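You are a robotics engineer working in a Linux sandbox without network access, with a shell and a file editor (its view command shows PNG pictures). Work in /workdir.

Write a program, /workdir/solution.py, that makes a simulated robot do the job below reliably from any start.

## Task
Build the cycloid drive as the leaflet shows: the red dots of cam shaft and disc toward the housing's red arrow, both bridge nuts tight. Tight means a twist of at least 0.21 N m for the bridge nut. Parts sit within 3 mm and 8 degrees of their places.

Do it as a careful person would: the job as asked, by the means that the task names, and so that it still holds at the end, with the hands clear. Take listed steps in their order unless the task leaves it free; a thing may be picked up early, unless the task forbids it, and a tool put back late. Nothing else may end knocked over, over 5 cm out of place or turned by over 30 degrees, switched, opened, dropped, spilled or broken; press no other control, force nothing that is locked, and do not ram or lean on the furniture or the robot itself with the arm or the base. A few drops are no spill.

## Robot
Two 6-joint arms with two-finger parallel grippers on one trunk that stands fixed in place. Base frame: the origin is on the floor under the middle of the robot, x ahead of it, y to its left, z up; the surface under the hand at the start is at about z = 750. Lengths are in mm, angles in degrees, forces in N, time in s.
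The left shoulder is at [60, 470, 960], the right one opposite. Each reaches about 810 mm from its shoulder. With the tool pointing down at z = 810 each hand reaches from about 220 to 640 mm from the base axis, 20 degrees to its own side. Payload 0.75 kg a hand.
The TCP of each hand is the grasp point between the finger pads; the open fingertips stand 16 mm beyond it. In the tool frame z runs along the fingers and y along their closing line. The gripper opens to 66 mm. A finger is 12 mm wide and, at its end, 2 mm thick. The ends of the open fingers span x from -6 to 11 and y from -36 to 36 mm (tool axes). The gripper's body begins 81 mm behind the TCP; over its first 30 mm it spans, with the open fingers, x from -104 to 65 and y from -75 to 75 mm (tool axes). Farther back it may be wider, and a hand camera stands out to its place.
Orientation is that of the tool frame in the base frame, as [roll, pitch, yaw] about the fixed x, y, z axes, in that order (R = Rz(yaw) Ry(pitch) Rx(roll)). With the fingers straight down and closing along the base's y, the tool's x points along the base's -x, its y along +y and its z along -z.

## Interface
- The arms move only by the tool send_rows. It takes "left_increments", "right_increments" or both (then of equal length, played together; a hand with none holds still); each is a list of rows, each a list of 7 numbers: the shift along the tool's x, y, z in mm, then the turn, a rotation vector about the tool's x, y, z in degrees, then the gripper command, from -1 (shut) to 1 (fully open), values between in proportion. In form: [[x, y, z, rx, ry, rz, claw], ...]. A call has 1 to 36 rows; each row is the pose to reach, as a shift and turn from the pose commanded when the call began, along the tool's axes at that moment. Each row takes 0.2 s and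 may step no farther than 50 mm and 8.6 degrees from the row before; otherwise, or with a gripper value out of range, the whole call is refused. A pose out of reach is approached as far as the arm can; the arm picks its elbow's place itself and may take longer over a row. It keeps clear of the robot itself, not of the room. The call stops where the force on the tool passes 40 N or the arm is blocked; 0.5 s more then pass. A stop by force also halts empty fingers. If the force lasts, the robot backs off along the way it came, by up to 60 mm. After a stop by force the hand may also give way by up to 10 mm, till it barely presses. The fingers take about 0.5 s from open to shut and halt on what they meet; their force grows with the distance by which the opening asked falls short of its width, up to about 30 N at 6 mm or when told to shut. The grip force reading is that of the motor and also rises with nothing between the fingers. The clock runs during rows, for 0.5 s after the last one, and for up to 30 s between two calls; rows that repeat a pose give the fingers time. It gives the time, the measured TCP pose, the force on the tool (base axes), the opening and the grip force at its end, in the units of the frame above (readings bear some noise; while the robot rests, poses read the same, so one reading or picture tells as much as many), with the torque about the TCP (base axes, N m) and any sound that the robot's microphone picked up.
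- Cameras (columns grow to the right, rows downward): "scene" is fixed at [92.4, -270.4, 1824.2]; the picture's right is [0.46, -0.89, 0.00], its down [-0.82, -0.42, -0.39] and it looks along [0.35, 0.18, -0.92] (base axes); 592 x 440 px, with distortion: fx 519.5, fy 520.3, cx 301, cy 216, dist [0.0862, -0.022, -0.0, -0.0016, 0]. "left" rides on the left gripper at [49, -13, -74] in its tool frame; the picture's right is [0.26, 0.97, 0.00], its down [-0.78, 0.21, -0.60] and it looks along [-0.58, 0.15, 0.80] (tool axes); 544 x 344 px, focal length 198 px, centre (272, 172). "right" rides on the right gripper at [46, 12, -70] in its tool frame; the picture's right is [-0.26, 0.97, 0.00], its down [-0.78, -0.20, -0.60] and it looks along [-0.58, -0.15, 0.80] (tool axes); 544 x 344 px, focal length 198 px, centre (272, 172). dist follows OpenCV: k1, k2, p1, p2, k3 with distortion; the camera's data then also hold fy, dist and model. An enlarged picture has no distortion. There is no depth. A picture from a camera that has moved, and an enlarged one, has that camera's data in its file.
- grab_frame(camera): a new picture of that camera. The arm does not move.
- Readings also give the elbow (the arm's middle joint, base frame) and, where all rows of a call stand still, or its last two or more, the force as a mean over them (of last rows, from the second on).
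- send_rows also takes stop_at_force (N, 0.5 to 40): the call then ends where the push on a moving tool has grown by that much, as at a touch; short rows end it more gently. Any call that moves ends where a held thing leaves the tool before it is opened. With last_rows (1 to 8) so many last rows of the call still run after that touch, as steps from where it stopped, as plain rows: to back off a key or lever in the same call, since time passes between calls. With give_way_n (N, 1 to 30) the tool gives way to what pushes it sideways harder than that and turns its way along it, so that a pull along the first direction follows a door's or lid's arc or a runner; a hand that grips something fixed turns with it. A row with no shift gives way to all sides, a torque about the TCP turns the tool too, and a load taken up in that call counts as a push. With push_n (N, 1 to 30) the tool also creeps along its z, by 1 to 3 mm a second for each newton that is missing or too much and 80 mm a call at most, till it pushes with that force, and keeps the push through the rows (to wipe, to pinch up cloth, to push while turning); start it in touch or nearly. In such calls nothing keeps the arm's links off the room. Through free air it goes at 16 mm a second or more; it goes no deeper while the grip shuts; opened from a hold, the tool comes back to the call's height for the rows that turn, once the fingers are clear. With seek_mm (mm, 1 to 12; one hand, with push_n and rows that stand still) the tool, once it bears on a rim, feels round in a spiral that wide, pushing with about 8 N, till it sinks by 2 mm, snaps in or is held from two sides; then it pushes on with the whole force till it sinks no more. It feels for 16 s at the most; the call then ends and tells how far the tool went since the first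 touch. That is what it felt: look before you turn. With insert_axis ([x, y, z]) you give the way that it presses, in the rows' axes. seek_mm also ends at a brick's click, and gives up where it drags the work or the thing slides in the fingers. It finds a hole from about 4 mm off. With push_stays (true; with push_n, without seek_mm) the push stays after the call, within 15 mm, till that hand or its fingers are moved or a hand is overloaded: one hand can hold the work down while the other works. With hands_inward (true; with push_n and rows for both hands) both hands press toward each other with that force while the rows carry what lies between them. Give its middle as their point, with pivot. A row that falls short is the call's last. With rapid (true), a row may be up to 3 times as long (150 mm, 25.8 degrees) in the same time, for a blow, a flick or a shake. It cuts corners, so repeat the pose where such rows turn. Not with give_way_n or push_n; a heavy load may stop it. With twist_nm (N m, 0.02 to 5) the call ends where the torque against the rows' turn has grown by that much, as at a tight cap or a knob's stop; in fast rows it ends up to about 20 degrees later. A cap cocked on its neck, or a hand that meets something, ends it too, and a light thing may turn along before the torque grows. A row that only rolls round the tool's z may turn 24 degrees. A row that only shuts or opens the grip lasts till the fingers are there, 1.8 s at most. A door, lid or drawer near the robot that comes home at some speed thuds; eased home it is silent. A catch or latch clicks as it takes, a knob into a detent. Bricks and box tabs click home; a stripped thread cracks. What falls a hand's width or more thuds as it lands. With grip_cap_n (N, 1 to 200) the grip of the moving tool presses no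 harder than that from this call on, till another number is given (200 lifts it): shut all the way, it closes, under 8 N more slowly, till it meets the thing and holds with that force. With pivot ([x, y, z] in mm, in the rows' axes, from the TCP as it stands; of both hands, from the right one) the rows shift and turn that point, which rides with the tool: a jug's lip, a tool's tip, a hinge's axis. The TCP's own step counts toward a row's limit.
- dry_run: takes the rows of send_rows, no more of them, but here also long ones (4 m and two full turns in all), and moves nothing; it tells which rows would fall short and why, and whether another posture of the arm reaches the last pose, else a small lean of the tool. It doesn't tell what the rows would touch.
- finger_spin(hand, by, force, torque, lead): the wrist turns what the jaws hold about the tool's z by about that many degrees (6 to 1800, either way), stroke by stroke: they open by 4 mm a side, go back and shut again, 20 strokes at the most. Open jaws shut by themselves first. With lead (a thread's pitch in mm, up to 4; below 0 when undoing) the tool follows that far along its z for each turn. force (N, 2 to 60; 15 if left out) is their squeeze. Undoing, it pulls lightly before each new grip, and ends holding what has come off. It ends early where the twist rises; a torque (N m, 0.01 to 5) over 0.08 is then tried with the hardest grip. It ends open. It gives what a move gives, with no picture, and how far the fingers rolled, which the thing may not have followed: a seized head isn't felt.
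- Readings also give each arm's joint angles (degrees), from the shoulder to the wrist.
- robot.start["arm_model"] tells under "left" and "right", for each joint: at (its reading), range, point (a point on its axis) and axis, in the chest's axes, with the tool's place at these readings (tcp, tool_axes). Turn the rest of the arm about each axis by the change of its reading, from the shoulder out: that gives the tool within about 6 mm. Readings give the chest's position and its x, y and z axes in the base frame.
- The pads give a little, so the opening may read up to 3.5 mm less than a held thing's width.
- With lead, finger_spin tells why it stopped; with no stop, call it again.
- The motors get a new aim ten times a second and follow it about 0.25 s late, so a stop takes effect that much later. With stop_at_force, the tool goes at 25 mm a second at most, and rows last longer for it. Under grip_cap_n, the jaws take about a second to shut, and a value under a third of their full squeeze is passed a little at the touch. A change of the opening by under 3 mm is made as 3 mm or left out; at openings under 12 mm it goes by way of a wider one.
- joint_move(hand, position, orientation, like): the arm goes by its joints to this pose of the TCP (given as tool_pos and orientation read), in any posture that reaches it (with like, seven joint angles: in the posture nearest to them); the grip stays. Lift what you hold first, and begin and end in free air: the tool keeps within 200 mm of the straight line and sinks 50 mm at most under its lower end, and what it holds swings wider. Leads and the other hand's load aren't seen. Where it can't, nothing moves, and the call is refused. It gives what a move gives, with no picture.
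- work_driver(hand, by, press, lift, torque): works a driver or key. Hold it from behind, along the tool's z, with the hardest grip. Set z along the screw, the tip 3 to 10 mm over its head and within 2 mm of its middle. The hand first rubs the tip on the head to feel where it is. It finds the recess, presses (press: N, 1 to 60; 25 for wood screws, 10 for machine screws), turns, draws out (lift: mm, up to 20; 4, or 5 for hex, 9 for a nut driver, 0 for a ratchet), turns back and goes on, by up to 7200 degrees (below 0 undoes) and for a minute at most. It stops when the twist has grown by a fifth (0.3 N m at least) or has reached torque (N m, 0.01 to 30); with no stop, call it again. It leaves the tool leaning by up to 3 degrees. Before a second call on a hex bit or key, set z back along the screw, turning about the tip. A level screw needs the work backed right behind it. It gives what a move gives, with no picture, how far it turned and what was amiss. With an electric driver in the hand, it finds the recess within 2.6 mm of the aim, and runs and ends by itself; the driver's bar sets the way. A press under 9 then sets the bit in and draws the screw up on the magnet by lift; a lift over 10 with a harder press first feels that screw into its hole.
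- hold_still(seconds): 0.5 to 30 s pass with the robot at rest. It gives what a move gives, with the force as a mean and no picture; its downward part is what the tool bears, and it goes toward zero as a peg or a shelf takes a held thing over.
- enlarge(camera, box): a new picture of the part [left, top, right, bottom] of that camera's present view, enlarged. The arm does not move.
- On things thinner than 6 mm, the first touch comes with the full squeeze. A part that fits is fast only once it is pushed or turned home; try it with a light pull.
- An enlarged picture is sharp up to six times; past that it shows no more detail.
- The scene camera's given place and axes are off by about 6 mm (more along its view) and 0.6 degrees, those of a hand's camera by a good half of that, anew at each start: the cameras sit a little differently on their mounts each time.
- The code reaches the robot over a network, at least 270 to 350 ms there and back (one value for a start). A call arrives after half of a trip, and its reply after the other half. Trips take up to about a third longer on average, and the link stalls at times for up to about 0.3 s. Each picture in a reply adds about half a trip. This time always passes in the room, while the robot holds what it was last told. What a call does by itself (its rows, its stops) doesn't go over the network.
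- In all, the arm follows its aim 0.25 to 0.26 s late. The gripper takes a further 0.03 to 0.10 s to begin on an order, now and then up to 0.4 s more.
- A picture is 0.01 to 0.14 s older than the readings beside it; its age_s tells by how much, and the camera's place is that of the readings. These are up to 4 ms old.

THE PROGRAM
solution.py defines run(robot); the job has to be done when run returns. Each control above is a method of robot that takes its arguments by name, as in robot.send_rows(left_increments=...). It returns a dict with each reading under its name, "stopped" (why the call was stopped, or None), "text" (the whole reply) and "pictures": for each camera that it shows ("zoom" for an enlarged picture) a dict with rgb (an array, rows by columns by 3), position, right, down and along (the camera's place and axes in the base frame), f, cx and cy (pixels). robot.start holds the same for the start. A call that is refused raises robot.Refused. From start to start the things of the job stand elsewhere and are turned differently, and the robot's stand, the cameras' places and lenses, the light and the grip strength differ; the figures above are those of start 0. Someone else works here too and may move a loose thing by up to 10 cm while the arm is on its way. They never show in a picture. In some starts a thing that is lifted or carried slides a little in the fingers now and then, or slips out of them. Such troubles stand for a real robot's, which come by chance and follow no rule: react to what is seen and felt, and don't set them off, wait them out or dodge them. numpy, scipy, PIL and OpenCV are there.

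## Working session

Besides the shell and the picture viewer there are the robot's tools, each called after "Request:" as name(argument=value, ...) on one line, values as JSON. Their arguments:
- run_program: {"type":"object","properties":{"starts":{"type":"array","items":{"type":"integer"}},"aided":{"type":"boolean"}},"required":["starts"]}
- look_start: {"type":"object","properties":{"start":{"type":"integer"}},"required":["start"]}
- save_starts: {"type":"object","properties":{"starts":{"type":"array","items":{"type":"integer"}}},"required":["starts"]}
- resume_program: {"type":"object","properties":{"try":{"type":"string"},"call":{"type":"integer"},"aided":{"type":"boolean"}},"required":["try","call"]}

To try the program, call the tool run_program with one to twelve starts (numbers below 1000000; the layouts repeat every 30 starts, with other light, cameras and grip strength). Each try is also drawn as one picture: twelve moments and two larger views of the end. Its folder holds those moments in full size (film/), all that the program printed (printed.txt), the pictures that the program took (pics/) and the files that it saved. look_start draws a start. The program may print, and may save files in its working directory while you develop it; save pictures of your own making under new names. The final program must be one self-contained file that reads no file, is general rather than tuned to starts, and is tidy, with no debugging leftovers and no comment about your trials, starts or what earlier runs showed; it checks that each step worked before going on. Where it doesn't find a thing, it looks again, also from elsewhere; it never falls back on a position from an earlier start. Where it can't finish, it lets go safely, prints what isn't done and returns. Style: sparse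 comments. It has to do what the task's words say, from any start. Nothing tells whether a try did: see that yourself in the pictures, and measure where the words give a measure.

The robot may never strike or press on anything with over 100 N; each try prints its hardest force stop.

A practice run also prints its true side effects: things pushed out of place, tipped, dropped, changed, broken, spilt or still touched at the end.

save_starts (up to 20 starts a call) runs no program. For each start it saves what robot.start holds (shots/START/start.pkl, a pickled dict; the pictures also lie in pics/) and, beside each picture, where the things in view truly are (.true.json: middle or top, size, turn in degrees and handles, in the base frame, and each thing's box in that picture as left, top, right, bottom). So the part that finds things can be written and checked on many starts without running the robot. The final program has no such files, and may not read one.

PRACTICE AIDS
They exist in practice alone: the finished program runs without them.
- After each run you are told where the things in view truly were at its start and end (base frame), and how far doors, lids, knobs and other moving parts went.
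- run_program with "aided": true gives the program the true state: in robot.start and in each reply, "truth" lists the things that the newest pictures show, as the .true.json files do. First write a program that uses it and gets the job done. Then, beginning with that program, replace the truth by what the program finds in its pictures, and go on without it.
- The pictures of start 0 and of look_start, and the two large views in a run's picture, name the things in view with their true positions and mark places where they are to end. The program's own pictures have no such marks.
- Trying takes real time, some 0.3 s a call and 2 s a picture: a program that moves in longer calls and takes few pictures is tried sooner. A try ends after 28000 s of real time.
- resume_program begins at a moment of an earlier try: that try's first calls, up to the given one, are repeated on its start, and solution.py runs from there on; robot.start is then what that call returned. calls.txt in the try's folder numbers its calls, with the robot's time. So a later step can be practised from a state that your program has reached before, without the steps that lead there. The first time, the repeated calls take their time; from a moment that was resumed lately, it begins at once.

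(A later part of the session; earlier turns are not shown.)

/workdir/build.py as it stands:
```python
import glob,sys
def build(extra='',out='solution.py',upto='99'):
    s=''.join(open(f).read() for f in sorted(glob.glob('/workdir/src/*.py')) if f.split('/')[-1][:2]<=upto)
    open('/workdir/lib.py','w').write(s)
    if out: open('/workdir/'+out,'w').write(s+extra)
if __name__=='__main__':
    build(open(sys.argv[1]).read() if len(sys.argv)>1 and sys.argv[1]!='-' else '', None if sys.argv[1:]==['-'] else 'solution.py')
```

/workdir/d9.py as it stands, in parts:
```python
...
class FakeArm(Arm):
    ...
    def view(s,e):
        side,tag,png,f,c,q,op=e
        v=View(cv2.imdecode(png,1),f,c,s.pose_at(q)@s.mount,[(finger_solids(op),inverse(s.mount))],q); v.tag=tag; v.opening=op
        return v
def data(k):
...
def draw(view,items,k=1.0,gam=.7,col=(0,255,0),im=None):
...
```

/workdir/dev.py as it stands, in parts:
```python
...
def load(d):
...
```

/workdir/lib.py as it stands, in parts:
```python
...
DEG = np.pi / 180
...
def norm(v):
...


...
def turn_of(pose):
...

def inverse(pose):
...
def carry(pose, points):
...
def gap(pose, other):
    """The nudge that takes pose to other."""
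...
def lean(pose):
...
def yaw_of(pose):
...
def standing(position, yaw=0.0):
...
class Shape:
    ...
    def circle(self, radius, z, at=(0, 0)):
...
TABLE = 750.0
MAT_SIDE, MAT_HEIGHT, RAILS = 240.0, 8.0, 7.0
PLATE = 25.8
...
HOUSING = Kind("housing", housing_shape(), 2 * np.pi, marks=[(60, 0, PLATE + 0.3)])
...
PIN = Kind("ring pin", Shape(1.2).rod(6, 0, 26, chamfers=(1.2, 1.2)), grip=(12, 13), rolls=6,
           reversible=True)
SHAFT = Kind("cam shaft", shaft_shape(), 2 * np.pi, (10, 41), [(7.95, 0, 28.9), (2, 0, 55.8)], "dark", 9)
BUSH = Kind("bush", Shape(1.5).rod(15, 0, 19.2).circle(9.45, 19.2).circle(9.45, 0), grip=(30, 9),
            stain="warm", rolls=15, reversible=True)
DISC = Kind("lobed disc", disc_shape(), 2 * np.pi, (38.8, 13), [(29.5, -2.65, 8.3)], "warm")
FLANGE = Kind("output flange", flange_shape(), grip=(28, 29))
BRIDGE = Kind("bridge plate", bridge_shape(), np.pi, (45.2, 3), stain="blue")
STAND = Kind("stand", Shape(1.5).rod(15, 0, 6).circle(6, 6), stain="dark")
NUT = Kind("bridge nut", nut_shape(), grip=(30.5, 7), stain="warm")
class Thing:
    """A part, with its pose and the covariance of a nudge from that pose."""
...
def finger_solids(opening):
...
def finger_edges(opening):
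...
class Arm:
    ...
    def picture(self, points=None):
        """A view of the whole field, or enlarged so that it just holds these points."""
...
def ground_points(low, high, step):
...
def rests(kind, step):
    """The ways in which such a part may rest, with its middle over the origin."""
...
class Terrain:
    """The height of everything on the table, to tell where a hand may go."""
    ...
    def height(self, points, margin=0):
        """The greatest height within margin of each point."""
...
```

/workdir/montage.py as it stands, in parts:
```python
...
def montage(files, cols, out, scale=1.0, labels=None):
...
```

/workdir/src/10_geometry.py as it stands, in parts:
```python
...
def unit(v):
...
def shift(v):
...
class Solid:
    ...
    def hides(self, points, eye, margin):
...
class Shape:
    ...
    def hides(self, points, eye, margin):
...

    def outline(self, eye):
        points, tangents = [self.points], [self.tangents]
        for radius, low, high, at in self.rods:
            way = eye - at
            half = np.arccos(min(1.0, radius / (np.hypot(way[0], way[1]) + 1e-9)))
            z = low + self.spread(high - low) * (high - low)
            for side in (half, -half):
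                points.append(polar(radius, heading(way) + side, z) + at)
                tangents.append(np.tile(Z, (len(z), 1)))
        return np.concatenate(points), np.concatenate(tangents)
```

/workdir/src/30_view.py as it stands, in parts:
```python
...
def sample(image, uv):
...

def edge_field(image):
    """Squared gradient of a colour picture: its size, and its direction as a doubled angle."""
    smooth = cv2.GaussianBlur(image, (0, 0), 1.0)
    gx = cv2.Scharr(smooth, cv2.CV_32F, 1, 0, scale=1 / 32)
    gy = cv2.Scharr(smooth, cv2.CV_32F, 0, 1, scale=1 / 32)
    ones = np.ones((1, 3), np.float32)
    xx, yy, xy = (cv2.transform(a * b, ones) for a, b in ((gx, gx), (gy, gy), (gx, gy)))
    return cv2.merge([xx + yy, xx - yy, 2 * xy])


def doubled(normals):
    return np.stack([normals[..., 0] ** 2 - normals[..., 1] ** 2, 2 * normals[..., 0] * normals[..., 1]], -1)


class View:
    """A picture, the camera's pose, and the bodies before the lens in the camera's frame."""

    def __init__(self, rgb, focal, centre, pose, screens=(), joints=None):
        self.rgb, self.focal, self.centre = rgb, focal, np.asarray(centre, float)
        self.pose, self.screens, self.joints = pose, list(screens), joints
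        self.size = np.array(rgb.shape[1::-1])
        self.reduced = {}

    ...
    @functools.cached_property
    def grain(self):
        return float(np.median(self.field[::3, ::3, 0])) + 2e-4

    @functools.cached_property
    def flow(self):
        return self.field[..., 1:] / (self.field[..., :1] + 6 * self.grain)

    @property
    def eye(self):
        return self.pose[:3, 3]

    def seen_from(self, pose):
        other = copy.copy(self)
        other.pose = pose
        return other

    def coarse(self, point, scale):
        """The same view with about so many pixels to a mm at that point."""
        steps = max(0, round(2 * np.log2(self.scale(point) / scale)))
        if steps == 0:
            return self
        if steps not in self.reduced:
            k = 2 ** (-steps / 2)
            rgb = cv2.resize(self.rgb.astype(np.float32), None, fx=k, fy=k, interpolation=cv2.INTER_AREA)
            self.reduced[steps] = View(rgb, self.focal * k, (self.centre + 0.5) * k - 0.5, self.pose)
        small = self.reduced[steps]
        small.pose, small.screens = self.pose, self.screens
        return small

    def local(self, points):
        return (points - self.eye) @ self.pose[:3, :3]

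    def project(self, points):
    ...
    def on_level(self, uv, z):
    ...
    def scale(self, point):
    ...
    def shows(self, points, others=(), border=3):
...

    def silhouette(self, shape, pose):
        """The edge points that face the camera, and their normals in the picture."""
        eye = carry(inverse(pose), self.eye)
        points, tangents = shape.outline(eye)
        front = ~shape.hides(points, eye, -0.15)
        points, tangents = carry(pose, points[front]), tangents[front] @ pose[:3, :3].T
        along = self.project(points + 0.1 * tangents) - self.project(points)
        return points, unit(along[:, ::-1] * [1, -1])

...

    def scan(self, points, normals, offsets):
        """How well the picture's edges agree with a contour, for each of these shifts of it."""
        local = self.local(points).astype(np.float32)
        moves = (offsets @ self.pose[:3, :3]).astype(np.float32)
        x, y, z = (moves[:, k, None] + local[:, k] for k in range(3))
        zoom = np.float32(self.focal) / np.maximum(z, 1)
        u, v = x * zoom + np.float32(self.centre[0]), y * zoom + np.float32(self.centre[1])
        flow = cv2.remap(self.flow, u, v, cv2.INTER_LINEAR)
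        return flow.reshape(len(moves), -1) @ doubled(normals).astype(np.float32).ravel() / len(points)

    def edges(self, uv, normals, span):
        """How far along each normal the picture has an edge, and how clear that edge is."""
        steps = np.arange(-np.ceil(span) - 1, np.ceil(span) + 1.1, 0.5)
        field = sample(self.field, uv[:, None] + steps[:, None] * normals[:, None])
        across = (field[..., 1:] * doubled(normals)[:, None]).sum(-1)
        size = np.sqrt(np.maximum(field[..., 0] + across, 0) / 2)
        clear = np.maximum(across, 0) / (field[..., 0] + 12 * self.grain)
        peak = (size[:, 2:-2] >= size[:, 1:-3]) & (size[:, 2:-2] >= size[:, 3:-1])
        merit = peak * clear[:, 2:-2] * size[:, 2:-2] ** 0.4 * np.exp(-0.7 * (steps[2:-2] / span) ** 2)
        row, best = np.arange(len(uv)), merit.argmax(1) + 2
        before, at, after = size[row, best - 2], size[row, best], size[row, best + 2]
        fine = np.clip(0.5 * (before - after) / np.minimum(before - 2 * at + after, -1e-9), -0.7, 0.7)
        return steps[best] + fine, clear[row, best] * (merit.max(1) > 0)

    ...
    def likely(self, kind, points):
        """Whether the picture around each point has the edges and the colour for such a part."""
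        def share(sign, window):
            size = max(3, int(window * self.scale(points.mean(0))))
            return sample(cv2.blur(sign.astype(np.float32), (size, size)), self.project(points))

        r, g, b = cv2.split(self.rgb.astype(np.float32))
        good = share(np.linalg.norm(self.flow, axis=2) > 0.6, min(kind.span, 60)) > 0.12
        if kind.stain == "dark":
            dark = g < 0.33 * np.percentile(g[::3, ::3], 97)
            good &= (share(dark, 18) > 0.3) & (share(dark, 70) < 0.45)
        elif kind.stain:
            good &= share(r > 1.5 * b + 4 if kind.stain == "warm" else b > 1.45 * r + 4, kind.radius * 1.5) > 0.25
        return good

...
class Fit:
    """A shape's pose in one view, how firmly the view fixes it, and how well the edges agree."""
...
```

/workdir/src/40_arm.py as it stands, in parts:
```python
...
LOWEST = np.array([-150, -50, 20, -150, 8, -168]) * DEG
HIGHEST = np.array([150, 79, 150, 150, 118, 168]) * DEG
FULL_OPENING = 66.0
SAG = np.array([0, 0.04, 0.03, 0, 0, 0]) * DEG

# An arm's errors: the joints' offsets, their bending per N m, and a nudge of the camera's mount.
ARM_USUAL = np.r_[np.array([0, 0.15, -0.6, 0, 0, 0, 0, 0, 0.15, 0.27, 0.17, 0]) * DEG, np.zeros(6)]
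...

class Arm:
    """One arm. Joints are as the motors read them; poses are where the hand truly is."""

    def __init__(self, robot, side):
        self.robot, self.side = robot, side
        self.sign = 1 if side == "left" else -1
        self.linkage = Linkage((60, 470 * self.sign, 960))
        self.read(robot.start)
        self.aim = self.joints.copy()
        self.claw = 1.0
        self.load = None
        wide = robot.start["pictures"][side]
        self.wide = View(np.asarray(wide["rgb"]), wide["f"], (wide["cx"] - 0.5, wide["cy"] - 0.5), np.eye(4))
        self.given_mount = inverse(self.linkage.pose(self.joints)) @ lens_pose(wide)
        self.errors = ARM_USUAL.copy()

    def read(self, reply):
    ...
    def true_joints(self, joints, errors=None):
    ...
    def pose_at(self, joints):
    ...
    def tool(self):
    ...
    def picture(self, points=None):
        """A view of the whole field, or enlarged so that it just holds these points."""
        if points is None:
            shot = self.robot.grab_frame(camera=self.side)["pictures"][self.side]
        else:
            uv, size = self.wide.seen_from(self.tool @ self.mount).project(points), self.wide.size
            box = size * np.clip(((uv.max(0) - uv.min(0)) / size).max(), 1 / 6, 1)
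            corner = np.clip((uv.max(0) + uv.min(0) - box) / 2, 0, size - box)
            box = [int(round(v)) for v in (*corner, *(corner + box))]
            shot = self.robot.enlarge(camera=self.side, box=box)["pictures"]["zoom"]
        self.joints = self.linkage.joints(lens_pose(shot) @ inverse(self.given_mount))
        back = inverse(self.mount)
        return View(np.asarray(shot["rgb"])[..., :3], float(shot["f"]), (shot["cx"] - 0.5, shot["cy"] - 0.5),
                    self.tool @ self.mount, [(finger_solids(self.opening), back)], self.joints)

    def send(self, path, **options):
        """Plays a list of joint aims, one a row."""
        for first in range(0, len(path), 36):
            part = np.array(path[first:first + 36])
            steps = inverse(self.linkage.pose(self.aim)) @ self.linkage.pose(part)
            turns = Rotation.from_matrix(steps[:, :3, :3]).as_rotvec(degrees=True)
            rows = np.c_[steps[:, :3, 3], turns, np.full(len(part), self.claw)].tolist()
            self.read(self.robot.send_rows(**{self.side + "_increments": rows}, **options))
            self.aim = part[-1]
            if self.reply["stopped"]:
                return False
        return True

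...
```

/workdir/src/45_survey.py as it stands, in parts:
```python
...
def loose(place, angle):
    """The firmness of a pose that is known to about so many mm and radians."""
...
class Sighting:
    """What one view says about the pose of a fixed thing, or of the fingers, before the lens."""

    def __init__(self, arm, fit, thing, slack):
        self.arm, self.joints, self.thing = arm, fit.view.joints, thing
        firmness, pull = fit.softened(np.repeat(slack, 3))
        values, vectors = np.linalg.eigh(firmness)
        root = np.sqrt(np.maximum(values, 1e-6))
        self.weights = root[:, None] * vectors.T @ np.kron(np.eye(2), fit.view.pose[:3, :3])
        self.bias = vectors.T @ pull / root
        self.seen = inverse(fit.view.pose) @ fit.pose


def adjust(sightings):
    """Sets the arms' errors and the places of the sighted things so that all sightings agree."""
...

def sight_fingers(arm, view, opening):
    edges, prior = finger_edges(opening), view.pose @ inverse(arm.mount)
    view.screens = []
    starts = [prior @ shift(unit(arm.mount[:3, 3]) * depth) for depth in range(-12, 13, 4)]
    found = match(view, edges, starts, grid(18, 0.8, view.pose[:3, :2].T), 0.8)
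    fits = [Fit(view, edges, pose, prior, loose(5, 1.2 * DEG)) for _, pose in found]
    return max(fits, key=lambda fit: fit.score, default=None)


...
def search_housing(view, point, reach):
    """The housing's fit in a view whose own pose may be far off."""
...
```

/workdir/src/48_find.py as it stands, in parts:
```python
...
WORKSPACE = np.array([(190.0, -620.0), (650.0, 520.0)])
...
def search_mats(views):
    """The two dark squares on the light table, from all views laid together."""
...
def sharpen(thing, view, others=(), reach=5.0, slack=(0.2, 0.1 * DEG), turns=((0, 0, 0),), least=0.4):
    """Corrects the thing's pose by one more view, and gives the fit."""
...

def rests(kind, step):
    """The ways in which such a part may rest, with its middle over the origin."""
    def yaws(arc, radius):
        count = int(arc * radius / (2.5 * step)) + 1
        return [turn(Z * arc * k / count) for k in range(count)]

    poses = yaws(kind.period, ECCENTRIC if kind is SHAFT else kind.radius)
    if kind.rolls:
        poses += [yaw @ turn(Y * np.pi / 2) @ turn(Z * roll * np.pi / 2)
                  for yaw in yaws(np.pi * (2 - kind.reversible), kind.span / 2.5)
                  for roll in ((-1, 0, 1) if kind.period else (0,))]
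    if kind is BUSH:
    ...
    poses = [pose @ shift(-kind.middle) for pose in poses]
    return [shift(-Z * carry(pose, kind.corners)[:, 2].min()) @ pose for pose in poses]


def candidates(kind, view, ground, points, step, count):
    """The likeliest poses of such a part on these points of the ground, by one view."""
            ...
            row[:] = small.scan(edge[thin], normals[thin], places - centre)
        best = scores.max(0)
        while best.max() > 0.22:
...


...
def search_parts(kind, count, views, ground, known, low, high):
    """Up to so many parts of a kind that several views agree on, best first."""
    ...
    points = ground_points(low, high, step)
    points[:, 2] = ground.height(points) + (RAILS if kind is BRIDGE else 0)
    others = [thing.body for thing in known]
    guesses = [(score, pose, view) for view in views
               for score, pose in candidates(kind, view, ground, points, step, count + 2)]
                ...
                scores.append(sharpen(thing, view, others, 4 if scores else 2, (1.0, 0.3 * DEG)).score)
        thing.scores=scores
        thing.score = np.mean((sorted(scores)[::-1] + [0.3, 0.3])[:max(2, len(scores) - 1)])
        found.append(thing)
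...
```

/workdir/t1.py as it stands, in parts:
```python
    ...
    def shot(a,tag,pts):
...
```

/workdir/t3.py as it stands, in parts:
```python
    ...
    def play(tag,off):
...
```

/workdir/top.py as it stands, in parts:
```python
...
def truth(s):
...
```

```bash
cd /workdir && python3 - <<'EOF'
s=open('src/30_view.py').read()
old=s[s.index('def edge_field('):s.index('def doubled(')]
new='''class Image:
    def __init__(self, rgb):
        self.rgb = rgb


@functools.lru_cache(maxsize=8)
def reduced(image, factor):
    return Image(cv2.resize(image.rgb.astype(np.float32), None, fx=factor, fy=factor, interpolation=cv2.INTER_AREA))


@functools.lru_cache(maxsize=10)
def edge_maps(image):
    """The squared gradient as size and doubled direction, its noise level, and the clear directions."""
    smooth = cv2.GaussianBlur(np.sqrt(image.rgb.astype(np.float32) + 4), (0, 0), 1.0)
    gx = cv2.Scharr(smooth, cv2.CV_32F, 1, 0, scale=1 / 32)
    gy = cv2.Scharr(smooth, cv2.CV_32F, 0, 1, scale=1 / 32)
    ones = np.ones((1, 3), np.float32)
    xx, yy, xy = (cv2.transform(a * b, ones) for a, b in ((gx, gx), (gy, gy), (gx, gy)))
    field = cv2.merge([xx + yy, xx - yy, 2 * xy])
    grain = float(np.median(field[::3, ::3, 0])) + 2e-4
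    return field, grain, field[..., 1:] / (field[..., :1] + 6 * grain)


'''
s=s.replace(old,new)
old=s[s.index('    def __init__(self, rgb, focal'):s.index('    @property\n    def eye')]
new='''    def __init__(self, image, focal, centre, pose, screens=(), arm=None):
        self.image, self.rgb, self.size = image, image.rgb, np.array(image.rgb.shape[1::-1])
        self.focal, self.centre, self.pose, self.screens = focal, np.asarray(centre, float), pose, list(screens)
        self.arm, self.joints = arm, arm and arm.joints

'''
s=s.replace(old,new)
old=s[s.index('        steps = max(0, round(2 * np.log2'):s.index('    def local(')]
new='''        k = 2 ** (-max(0, round(2 * np.log2(self.scale(point) / scale))) / 2)
        if k == 1:
            return self
        return View(reduced(self.image, k), self.focal * k, (self.centre + 0.5) * k - 0.5, self.pose, self.screens)

'''
s=s.replace(old,new)
s=s.replace("cv2.remap(self.flow, u, v","cv2.remap(edge_maps(self.image)[2], u, v")
s=s.replace("""        field = sample(self.field, uv""","""        field, grain, _ = edge_maps(self.image)
        field = sample(field, uv""").replace("12 * self.grain","12 * grain")
s=s.replace("np.linalg.norm(self.flow, axis=2)","np.linalg.norm(edge_maps(self.image)[2], axis=2)")
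s=s.replace('''            dark = g < 0.33 * np.percentile(g[::3, ::3], 97)
            good &= (share(dark, 18) > 0.3) & (share(dark, 70) < 0.45)
''','''            around = cv2.medianBlur(g.astype(np.uint8), int(35 * self.scale(points.mean(0))) * 2 + 1)
            good &= share(g < 0.75 * around, 18) > 0.35
''')
open('src/30_view.py','w').write(s)

s=open('src/40_arm.py').read()
s=s.replace('''SAG = np.array([0, 0.04, 0.03, 0, 0, 0]) * DEG
''','''
# A joint stops short of its aim by its play, which grows with the load, and droops under the load.
PLAY = np.array([0.12, 0.17, 0.17, 0.13, 0.17, 0.13]) * DEG
PLAY_PER_LOAD = np.array([0, 0.08, 0.08, 0, 0, 0]) * DEG
DROOP_PER_LOAD = np.array([0, 0.14, 0.14, 0.5, 0.35, 0]) * DEG
''')
s=s.replace('''class Arm:
''','''class Stopped(Exception):
    """The robot ended a move early."""


class Arm:
''')
s=s.replace('''        self.aim = self.joints.copy()
''','''        self.aim, self.ways = self.joints, np.zeros(6)
''')
s=s.replace('''View(np.asarray(wide["rgb"]), wide["f"]''','''View(Image(np.asarray(wide["rgb"])), wide["f"]''')
s=s.replace('''        return View(np.asarray(shot["rgb"])[..., :3], float(shot["f"]), (shot["cx"] - 0.5, shot["cy"] - 0.5),
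                    self.tool @ self.mount, [(finger_solids(self.opening), back)], self.joints)''','''        return View(Image(np.asarray(shot["rgb"])), float(shot["f"]), (shot["cx"] - 0.5, shot["cy"] - 0.5),
                    self.tool @ self.mount, [(finger_solids(self.opening), back)], self)''')
old=s[s.index('    def send('):]
new='''    def play(self, rows, **options):
        rows = np.c_[rows, np.full(len(rows), self.claw)].tolist()
        return self.read(self.robot.send_rows(**{self.side + "_increments": rows}, **options))["stopped"]

    def send(self, path):
        """Plays a list of joint aims, one a row."""
        for first in range(0, len(path), 36):
            part = np.array(path[first:first + 36])
            steps = inverse(self.linkage.pose(self.aim)) @ self.linkage.pose(part)
            self.aim = part[-1]
            reason = self.play(np.c_[steps[:, :3, 3], Rotation.from_matrix(steps[:, :3, :3]).as_rotvec(degrees=True)])
            if reason:
                self.back_off()
                raise Stopped(reason)

    def stride(self, start, end, pace):
        """Joint aims from start to end, in steps no longer than pace mm."""
        poses = self.linkage.pose(start + np.linspace(0, 1, 9)[:, None] * (end - start))
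        steps = np.array([gap(a, b) for a, b in zip(poses, poses[1:])])
        rows = 8 * max(np.linalg.norm(steps[:, :3], axis=1).max() / pace,
                       np.linalg.norm(steps[:, 3:], axis=1).max() / (min(8.0, pace / 2) * DEG))
        count = int(rows) + 1
        return list(start + (np.arange(1, count + 1) / count)[:, None] * (end - start))

    def lead(self, joints, ways):
        """The aim that brings the joints there when they move these ways."""
        torques = self.linkage.torques(joints)
        return joints + ways * (PLAY + PLAY_PER_LOAD * np.abs(torques)) - DROOP_PER_LOAD * torques

    def go(self, stations, pace=45.0, onward=False):
        """Moves through these joint stations. Onward, it keeps the lead that the aim has now."""
        trim = self.aim - self.lead(self.joints, self.ways) if onward else 0.0
        path, last = [self.aim], self.joints
        for joints, step in zip(stations, np.broadcast_to(pace, len(stations))):
            ways = np.where(np.abs(joints - last) > 0.02 * DEG, np.sign(joints - last), self.ways)
            if (ways != self.ways).any():
                path += self.stride(path[-1], self.lead(last, ways) + trim, 45.0)
            path += self.stride(path[-1], self.lead(joints, ways) + trim, step)
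            last, self.ways = joints, ways
        self.send(path[1:] + path[-1:])

    def steer(self, pose, point, pace=4.0):
        """Takes a point of the tool to where that pose has it, by the wrist and by lowering the shoulder.

        These follow small steps well; the other joints, and a shoulder that turns back, do not.
        """
        for used, weights in (([1, 3, 4, 5], [1, 1, 1, 5, 5, 60]), ([3, 4, 5], [1, 1, 0, 5, 5, 60])):
            joints, weights = self.joints.copy(), np.array(weights)
            for _ in range(3):
                now = self.pose_at(joints)
                miss = np.r_[carry(pose, point) - carry(now, point), turn_of(pose @ inverse(now))]
                slopes = self.linkage.slopes(self.true_joints(joints), carry(now, point))[:, used]
                joints[used] += np.linalg.lstsq(slopes * weights[:, None], miss * weights, rcond=None)[0]
            if joints[1] >= self.joints[1]:
                break
        self.go([joints], pace, onward=True)
        return carry(pose, point) - carry(self.tool, point)

    def jump(self, joints):
        """Goes there by an order that doesn't build on the last aim."""
        self.ways = np.zeros(6)
        aim = self.lead(joints, self.ways)
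        pose = self.linkage.pose(aim)
        angles = Rotation.from_matrix(pose[:3, :3]).as_euler("xyz", degrees=True)
        self.read(self.robot.joint_move(hand=self.side, position=pose[:3, 3].tolist(), orientation=angles.tolist(),
                                        like=list(self.reply[self.side + "_joint angles"])))
        self.aim = aim

    def back_off(self):
        """Rises from wherever the last order has left the aim, and takes a known aim again."""
        self.play(np.outer([10, 20, 30, 40, 40], np.r_[self.tool[2, :3], 0, 0, 0]))
        self.jump(np.clip(self.joints, LOWEST, HIGHEST))

    def set_opening(self, opening):
        self.claw = float(np.clip(2 * opening / FULL_OPENING - 1, -1, 1))

    def open_to(self, opening, rows=3):
        self.set_opening(opening)
        self.send([self.aim] * rows)
'''
s=s.replace(old,new)
open('src/40_arm.py','w').write(s)

s=open('src/45_survey.py').read()
s=s.replace('''    def __init__(self, arm, fit, thing, slack):
        self.arm, self.joints, self.thing = arm, fit.view.joints, thing''','''    def __init__(self, fit, thing, slack):
        self.arm, self.joints, self.thing = fit.view.arm, fit.view.joints, thing''')
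s=s.replace('''def sight_fingers(arm, view, opening):
    edges, prior = finger_edges(opening), view.pose @ inverse(arm.mount)
''','''def search_fingers(view):
    arm = view.arm
    edges, prior = finger_edges(arm.opening), view.pose @ inverse(arm.mount)
''')
open('src/45_survey.py','w').write(s)

s=open('src/48_find.py').read()
s=s.replace('''    points[:, 2] = ground.height(points) + (RAILS if kind is BRIDGE else 0)
''','''    points[:, 2] = ground.height(points)
    points = points[points[:, 2] < TABLE + PLATE + 2] + Z * RAILS * (kind is BRIDGE)
''')
s=s.replace('''        thing.scores=scores
''','')
open('src/48_find.py','w').write(s)

s=open('d9.py').read()
s=s.replace("v=View(cv2.imdecode(png,1),f,c,s.pose_at(q)@s.mount,[(finger_solids(op),inverse(s.mount))],q)","s.joints=q; s.opening=op; v=View(Image(cv2.imdecode(png,1)),f,c,s.pose_at(q)@s.mount,[(finger_solids(op),inverse(s.mount))],s)")
open('d9.py','w').write(s)
EOF
python3 build.py -
cat > e4.py <<'EOF'
from d9 import *
from top import truth
import time,sys,lib
for k in map(int,sys.argv[1:]):
    D,A,tr=data(k); tr=truth(k) if k else tr; S=[]; H=None
    for s in ('right','left'):
        a=A[s]; a.errors=ARM_USUAL.copy()
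        for e in D:
            if e[0]==s and e[1]=='fingers' and e[-1]<50: S.append(Sighting(search_fingers(a.view(e)),None,(.3,.2*DEG)))
        adjust(S)
        for e in D:
            if e[0]==s and e[1] in('find','housing'):
                v=a.view(e); n=sum(x.arm is a and x.thing is not None for x in S)
                f=search_housing(v,v.on_level(v.size/2,776),130) if H is None else search_housing(v,H.pose[:3,3],60 if n<3 else 24)
                if f and f.score>.55 and f.share>.4:
                    if H is None: H=Thing(HOUSING,standing([*f.pose[:2,3],750],yaw_of(f.pose)))
                    S.append(Sighting(f,H,(.5,.15*DEG))); r=adjust(S)
    V=[A[e[0]].view(e) for e in D if e[1] in('survey','find')]
    mats=search_mats(V)
    for rnd in range(2):
        if rnd:
            for v in V:
                for m in mats:
                    f=Fit(v,m.shape,m.pose,m.pose,loose(4,.7*DEG),[H.body],spans=(9,5,2.5,1.2,.6))
                    if f.score>.6 and f.share>.12: S.append(Sighting(f,m,(1.0,.3*DEG)))
            r=adjust(S)
            for v in V: v.pose=v.arm.pose_at(v.joints)@v.arm.mount
        ground=Terrain(750,[H.body]+[m.body for m in mats],900); known=[H]; out=[]
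        for kind,n in ((BRIDGE,1),(DISC,1),(FLANGE,1),(NUT,2),(BUSH,1),(STAND,1),(SHAFT,1),(PIN,9)):
            t0=time.time(); F=[f for f in search_parts(kind,n,V,ground,known,*WORKSPACE)[:n] if f.score>.55 and ground.height(f.middle)<770]; known+=F
            if kind is SHAFT: ts=time.time()-t0,[round(f.score,2) for f in F]
            for f in F:
                if lean(f.pose)<5*DEG and kind is not BRIDGE:
                    g=Thing(kind,f.pose,10,.5*DEG); n2=0
                    for v in V:
                        if v.shows(carry(g.pose,kind.corners[::5])).mean()>.9: n2+=sharpen(g,v,(),4,(1.0,.3*DEG)).score>.5
                    if n2>1: out.append(g.pose[2,3]-ground.height(g.middle))
        print(k,rnd,'dz',np.round(out,1),'shaft',np.round(ts[0]),ts[1],'H',H.pose[:2,3]-[t for t in tr if t['name']=='drive housing'][0]['centre'][:2],np.sqrt((r**2).mean()).round(2),flush=True)
EOF
python3 e4.py 0 1 2 3 > e2a.txt & python3 e4.py 8 9 10 11 > e2b.txt; wait; cat e2a.txt e2b.txt
```

```text
0 0 dz [-0.1  0.8  0.9 -1.3 -0.9 -1.4  0.5 -2.3] shaft 36.0 [np.float64(0.62)] H [ 2.53 -1.42] 0.59
0 1 dz [ 0.2  1.7  1.4 -2.6  0.1 -0.6  1.3 -0.9] shaft 31.0 [np.float64(0.63)] H [ 1.85 -0.98] 1.48
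1 0 dz [-0.2  1.9 -2.9 -8.5 -0.7  0.8  0.2  0.8  0.6  0.5  4.9] shaft 29.0 [np.float64(0.55)] H [ 3.59 -3.76] 0.61
1 1 dz [ 0.3  1.9  2.5 -2.8 -0.3  1.1  0.4  1.2  0.8  0.9  5.3] shaft 28.0 [np.float64(0.55)] H [ 3.11 -3.38] 1.25
2 0 dz [-1.1  0.  -0.5  1.5 -1.1 -0.3 -0.6  0.5 -0.7] shaft 30.0 [np.float64(0.55)] H [6.25 1.31] 0.39
2 1 dz [-0.7  0.4 -0.   2.1 -0.   0.4  1.1 -0.  -0.1] shaft 27.0 [np.float64(0.59)] H [5.78 1.57] 1.47
3 0 dz [ 0.8  0.3 -3.1  0.  -1.5 -1.5 -1.  -1.2] shaft 27.0 [np.float64(0.68)] H [-0.71  6.89] 0.72
3 1 dz [ 1.4  1.3 -1.7  0.8  0.1 -1.1 -1.3 -0.3] shaft 23.0 [np.float64(0.69)] H [-2.1  7. ] 1.49
8 0 dz [-0.9  0.2  1.9  2.4 -1.6 -0.7 -0.3 -0.2 -0.9 -0.5 -0.7] shaft 32.0 [] H [1.06 2.05] 0.36
8 1 dz [-0.6  0.5  3.   2.9 -5.1  0.5  0.2  0.8  1.4  0.7  0.3  0.   0.6] shaft 30.0 [] H [-0.06  2.2 ] 1.17
9 0 dz [-1.1 -0.1 -0.3  0.5 -9.5 -3.5  0.2 -0.9 -1.2 -1.6 -1.8 -1.  -0.8] shaft 26.0 [np.float64(0.72)] H [ 0.72 -1.02] 0.56
9 1 dz [-0.2  0.8  0.6  1.3 -3.1  0.4 -0.2 -1.  -1.1 -0.3 -1.2  0.3] shaft 26.0 [np.float64(0.72)] H [ 0.34 -0.73] 0.86
10 0 dz [ 1.6  1.8 -0.1 -1.7 -0.6 -1.4 -0.8 -2. ] shaft 28.0 [np.float64(0.74)] H [-3.42  2.1 ] 0.63
10 1 dz [ 1.9  3.   0.3 -0.8  0.4 -0.1  0.1 -0.1 -1.1] shaft 25.0 [np.float64(0.74)] H [-4.63  2.16] 1.33
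11 0 dz [-0.2  0.7  1.7  1.2 -2.9 -1.1  0.9 -1.  -0.5 -0.9 -1.6 -0.7 -0.  -1.9] shaft 26.0 [np.float64(0.66)] H [ 2.86 -0.28] 0.67
11 1 dz [-0.2  0.7  2.8  2.2 -2.5 -0.4  2.  -0.5  0.9 -0.1  0.1  1.  -0.9] shaft 29.0 [np.float64(0.66)] H [1.39 0.05] 1.8
```

```bash
cd /workdir && cat > e5.py <<'EOF'
from d9 import *
from top import truth
import time,sys,lib,cProfile,pstats
CAL=pickle.load(open('cal9.pkl','rb')); k=int(sys.argv[1])
D,A,tr=data(k); tr=truth(k) if k else tr
for s in A: A[s].errors=CAL[k][0][s]
V=[A[e[0]].view(e) for e in D if e[1] in('survey','find')]
H=Thing(HOUSING,CAL[k][1]); mats=search_mats(V)
ground=Terrain(750,[H.body]+[m.body for m in mats],900); known=[H]
t=[t for t in tr if t['name']=='cam shaft'][0]; print(t); c=np.array(t['centre'])
print([ (i,v.project(c).round()) for i,v in enumerate(V) if v.shows(c[None])[0]], len(rests(SHAFT,2.1)))
pr=cProfile.Profile(); pr.enable(); F=search_parts(SHAFT,1,V,ground,known,*WORKSPACE); pr.disable()
pstats.Stats(pr).sort_stats('cumtime').print_stats(12)
ims=[]
for v in V[::2][:12]:
    pts=ground_points(*WORKSPACE,2.1); pts=pts[v.shows(pts+SHAFT.middle,border=8)]
    g=v.coarse(pts.mean(0),1.8/2.1).likely(SHAFT,pts+SHAFT.middle); im=draw(v,[],1)
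    for u in v.project(pts[g]+SHAFT.middle): cv2.circle(im,tuple(int(a) for a in u),1,(255,0,0),-1)
    ims.append(im)
montage(ims,4,'v/a.png',.7)
EOF
python3 e5.py 8 | cut -c1-150 | grep -v '^$'
```

```text
{'name': 'cam shaft', 'centre': [601.0, 60.0, 786.0], 'size': [18.0, 18.0, 56.0], 'yaw': 93.0, 'tilt': 0, 'foot_top_z': [758.0, 813.0], 'box': [309, 1
[(16, array([126., 330.])), (19, array([358., 339.]))] 85
         16702571 function calls (16702537 primitive calls) in 29.919 seconds
   Ordered by: cumulative time
   List reduced from 232 to 12 due to restriction <12>
   ncalls  tottime  percall  cumtime  percall filename:lineno(function)
        1    0.005    0.005   29.919   29.919 /workdir/lib.py:1018(search_parts)
       24    0.360    0.015   29.294    1.221 /workdir/lib.py:985(candidates)
    33400    0.880    0.000   24.694    0.001 /workdir/lib.py:459(silhouette)
    33894    0.189    0.000   12.832    0.000 /workdir/lib.py:172(hides)
   103164    7.482    0.000   12.618    0.000 /workdir/lib.py:105(hides)
    33400    1.477    0.000    9.474    0.000 /workdir/lib.py:178(outline)
   200400    0.771    0.000    5.469    0.000 /workdir/lib.py:38(polar)
   654730    3.797    0.000    3.797    0.000 {method 'reduce' of 'numpy.ufunc' objects}
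    33252    0.871    0.000    3.383    0.000 /workdir/lib.py:474(scan)
```

View /workdir/v/a.png

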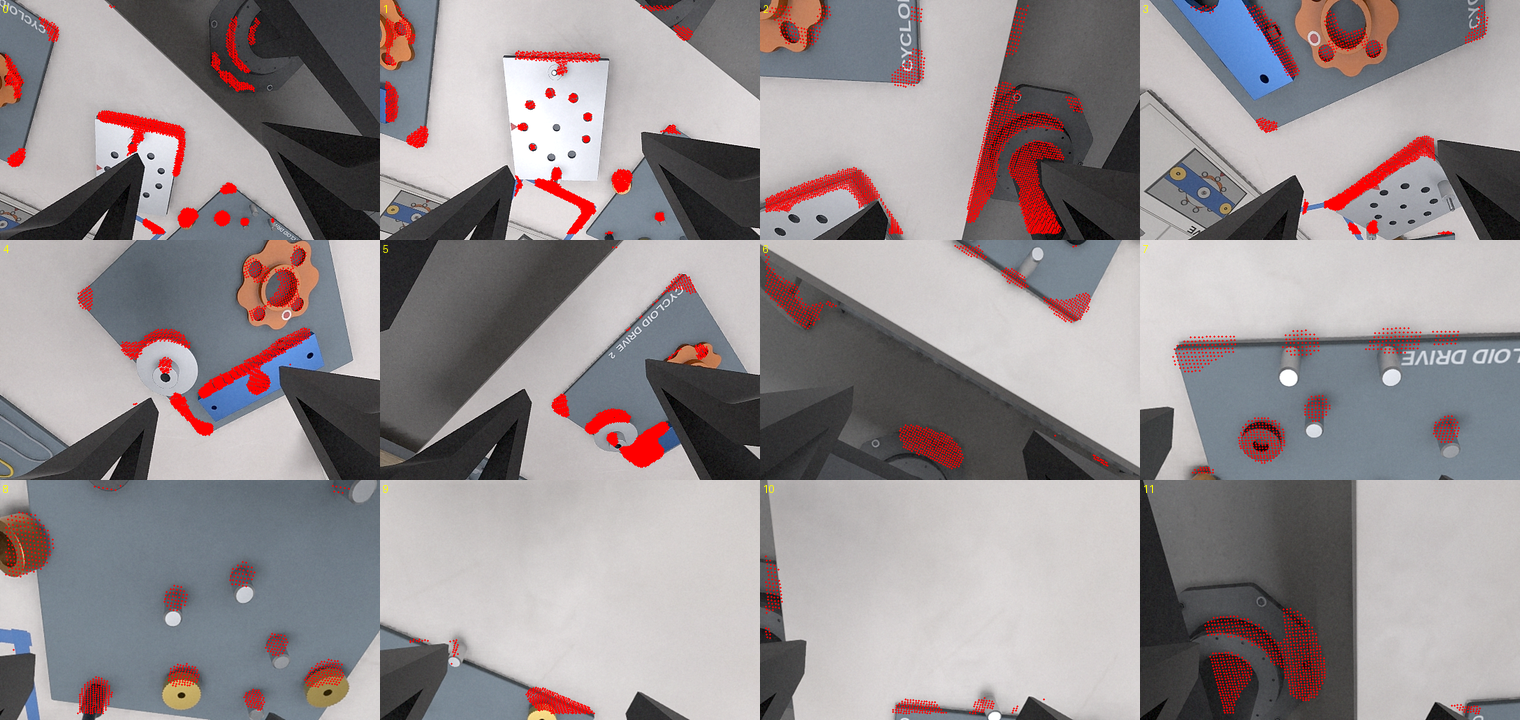

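```bash
cd /workdir && python3 - <<'EOF'
s=open('src/10_geometry.py').read()
s=s.replace('''    def outline(self, eye):
        points''','''    def outline(self, eye):
        """The edge points that face the eye, and their tangents."""
        points''')
s=s.replace('''        return np.concatenate(points), np.concatenate(tangents)
''','''        points, tangents = np.concatenate(points), np.concatenate(tangents)
        front = ~self.hides(points, eye, -0.15)
        return points[front], tangents[front]
''')
open('src/10_geometry.py','w').write(s)
s=open('src/30_view.py').read()
old=s[s.index('    def silhouette('):s.index('    def scan(')]
new='''    def place(self, outline, pose):
        """An outline's points in the room, and their normals in the picture."""
        points, tangents = carry(pose, outline[0]), outline[1] @ pose[:3, :3].T
        along = self.project(points + 0.1 * tangents) - self.project(points)
        return points, unit(along[:, ::-1] * [1, -1])

    def contour(self, shape, pose, others=()):
        """The part of the outline that is in sight, and its share of the whole."""
        points, normals = self.place(shape.outline(carry(inverse(pose), self.eye)), pose)
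        seen = self.shows(points, others)
        return points[seen], normals[seen], float(seen.mean())

'''
s=s.replace(old,new).replace("g < 0.75 * around, 18) > 0.35","g < 0.7 * around, 18) > 0.35")
open('src/30_view.py','w').write(s)
s=open('src/48_find.py').read()
old=s[s.index('def candidates('):s.index('        best = scores.max(0)')]
new='''@functools.lru_cache(maxsize=2000)
def rough_outline(shape, way):
    points, tangents = shape.outline(250 * unit(np.array(way)))
    thin = slice(None, None, len(points) // 60 + 1)
    return points[thin], tangents[thin]


def candidates(kind, view, ground, step, count):
    """The likeliest poses of such a part on these points of the ground, by one view."""
    inner = Z * min(kind.height / 2, 14)
    points = ground[view.shows(ground + inner, border=8)]
    if len(points):
        points = points[view.coarse(points.mean(0), 1.8 / step).likely(kind, points + inner)]
    tiles = (points[:, :2] // max(64, kind.span)) @ [1, 100]
    poses, found = rests(kind, step), []
    for tile in np.unique(tiles):
        places = points[tiles == tile]
        centre = places.mean(0)
        small, scores = view.coarse(centre, 1.8 / step), np.zeros((len(poses), len(places)))
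        for row, pose in zip(scores, shift(centre) @ poses):
            way = tuple(np.rint(6 * unit((view.eye - pose[:3, 3]) @ pose[:3, :3])))
            row[:] = small.scan(*small.place(rough_outline(kind.shape, way), pose), places - centre)
'''
s=s.replace(old,new).replace("candidates(kind, view, ground, points, step","candidates(kind, view, points, step")
s=s.replace("def rests(kind, step):","@functools.lru_cache(maxsize=None)\ndef rests(kind, step):")
s=s.replace("    return [shift(-Z * carry(pose, kind.corners)[:, 2].min()) @ pose for pose in poses]","    return np.array([shift(-Z * carry(pose, kind.corners)[:, 2].min()) @ pose for pose in poses])")
open('src/48_find.py','w').write(s)
EOF
python3 build.py -; python3 e2.py 0 1 2 | grep -E "start|cam|ring" | cut -c1-200
```

```text
start 0Traceback (most recent call last):
  File "/workdir/e2.py", line 21, in <module>
    out.append(f"{f.score:.2f}/{len(f.scores)}"+(f"({d[j]:.0f},{lean(f.pose)/DEG-T[j]['tilt']:.0f})" if d and d[j]<15 else f"[{f.middle[0]:.0f},{f.middle[1]:.0f}]"))
                                    ^^^^^^^^
AttributeError: 'Thing' object has no attribute 'scores'. Did you mean: 'score'?
```

```bash
cd /workdir && sed -i 's|/{len(f.scores)}||' e2.py; python3 e2.py 0 1 2 | grep -E "start|cam|ring" | cut -c1-200; python3 - <<'EOF'
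import sys; sys.path.insert(0,'/workdir')
from top import truth
import numpy as np
# reach of housing centre / posts
for s in range(30):
    T=truth(s) if s else __import__('pickle').load(open('/workdir/runs/009_start0/data.pkl','rb'))[3]
    H=[t for t in T if t['name']=='drive housing'][0]; c=np.array(H['centre'][:2]); y=np.radians(H['yaw']-90)
    P=[c+68*k*np.array([-np.sin(y),np.cos(y)]) for k in (1,-1)]
    d=lambda p:[int(np.linalg.norm(p-[60,470*k])) for k in (1,-1)]
    if min(d(c))>570 or max(min(d(p)) for p in P)>590: print(s,c,H['yaw']-90,d(c),[d(p) for p in P],len(T))
EOF
```

```text
start 0
  cam shaf 6.0s 0.63(6,2) | 0.33[347,-348] 0.32[362,240]
  ring pin 4.7s 0.67(4,0) 0.67(3,0) 0.66(3,1) 0.65(3,1) 0.64(3,4) 0.61(4,2) 0.61(4,0) 0.59(4,0) 0.57[457,-154] | 0.56[339,247] 0.53[407,-178]
start 1
  cam shaf 5.1s 0.50(4,1) | 0.31[415,329] 0.31[302,-289]
  ring pin 4.1s 0.77(9,0) 0.77(8,0) 0.75(7,0) 0.74(9,0) 0.72(8,0) 0.66(9,0) 0.65(8,1) 0.57[303,-311] 0.55(6,2) | 0.46[284,-3] 0.46[319,14]
start 2
  cam shaf 5.1s 0.55(11,2) | 0.35[311,-392] 0.34[372,-132]
  ring pin 4.1s 0.76(5,1) 0.75(5,0) 0.75(5,0) 0.74(5,0) 0.73(5,0) 0.69(5,0) 0.51[578,-136] 0.49(4,1) 0.48[353,-155] | 0.48(5,0) 0.43[428,-193]
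3 [467.  -8.] -169.0 [627, 615] [[687, 576], [569, 659]] 16
4 [380.  -1.] -97.0 [569, 567] [[616, 602], [527, 539]] 16
6 [476. -89.] -191.0 [696, 564] [[744, 511], [652, 620]] 16
8 [ 462. -126.] -62.0 [718, 529] [[729, 595], [714, 462]] 16
23 [405. -15.] -218.0 [595, 571] [[618, 503], [579, 639]] 16
26 [398. -10.] -91.0 [587, 570] [[629, 612], [549, 534]] 16
```

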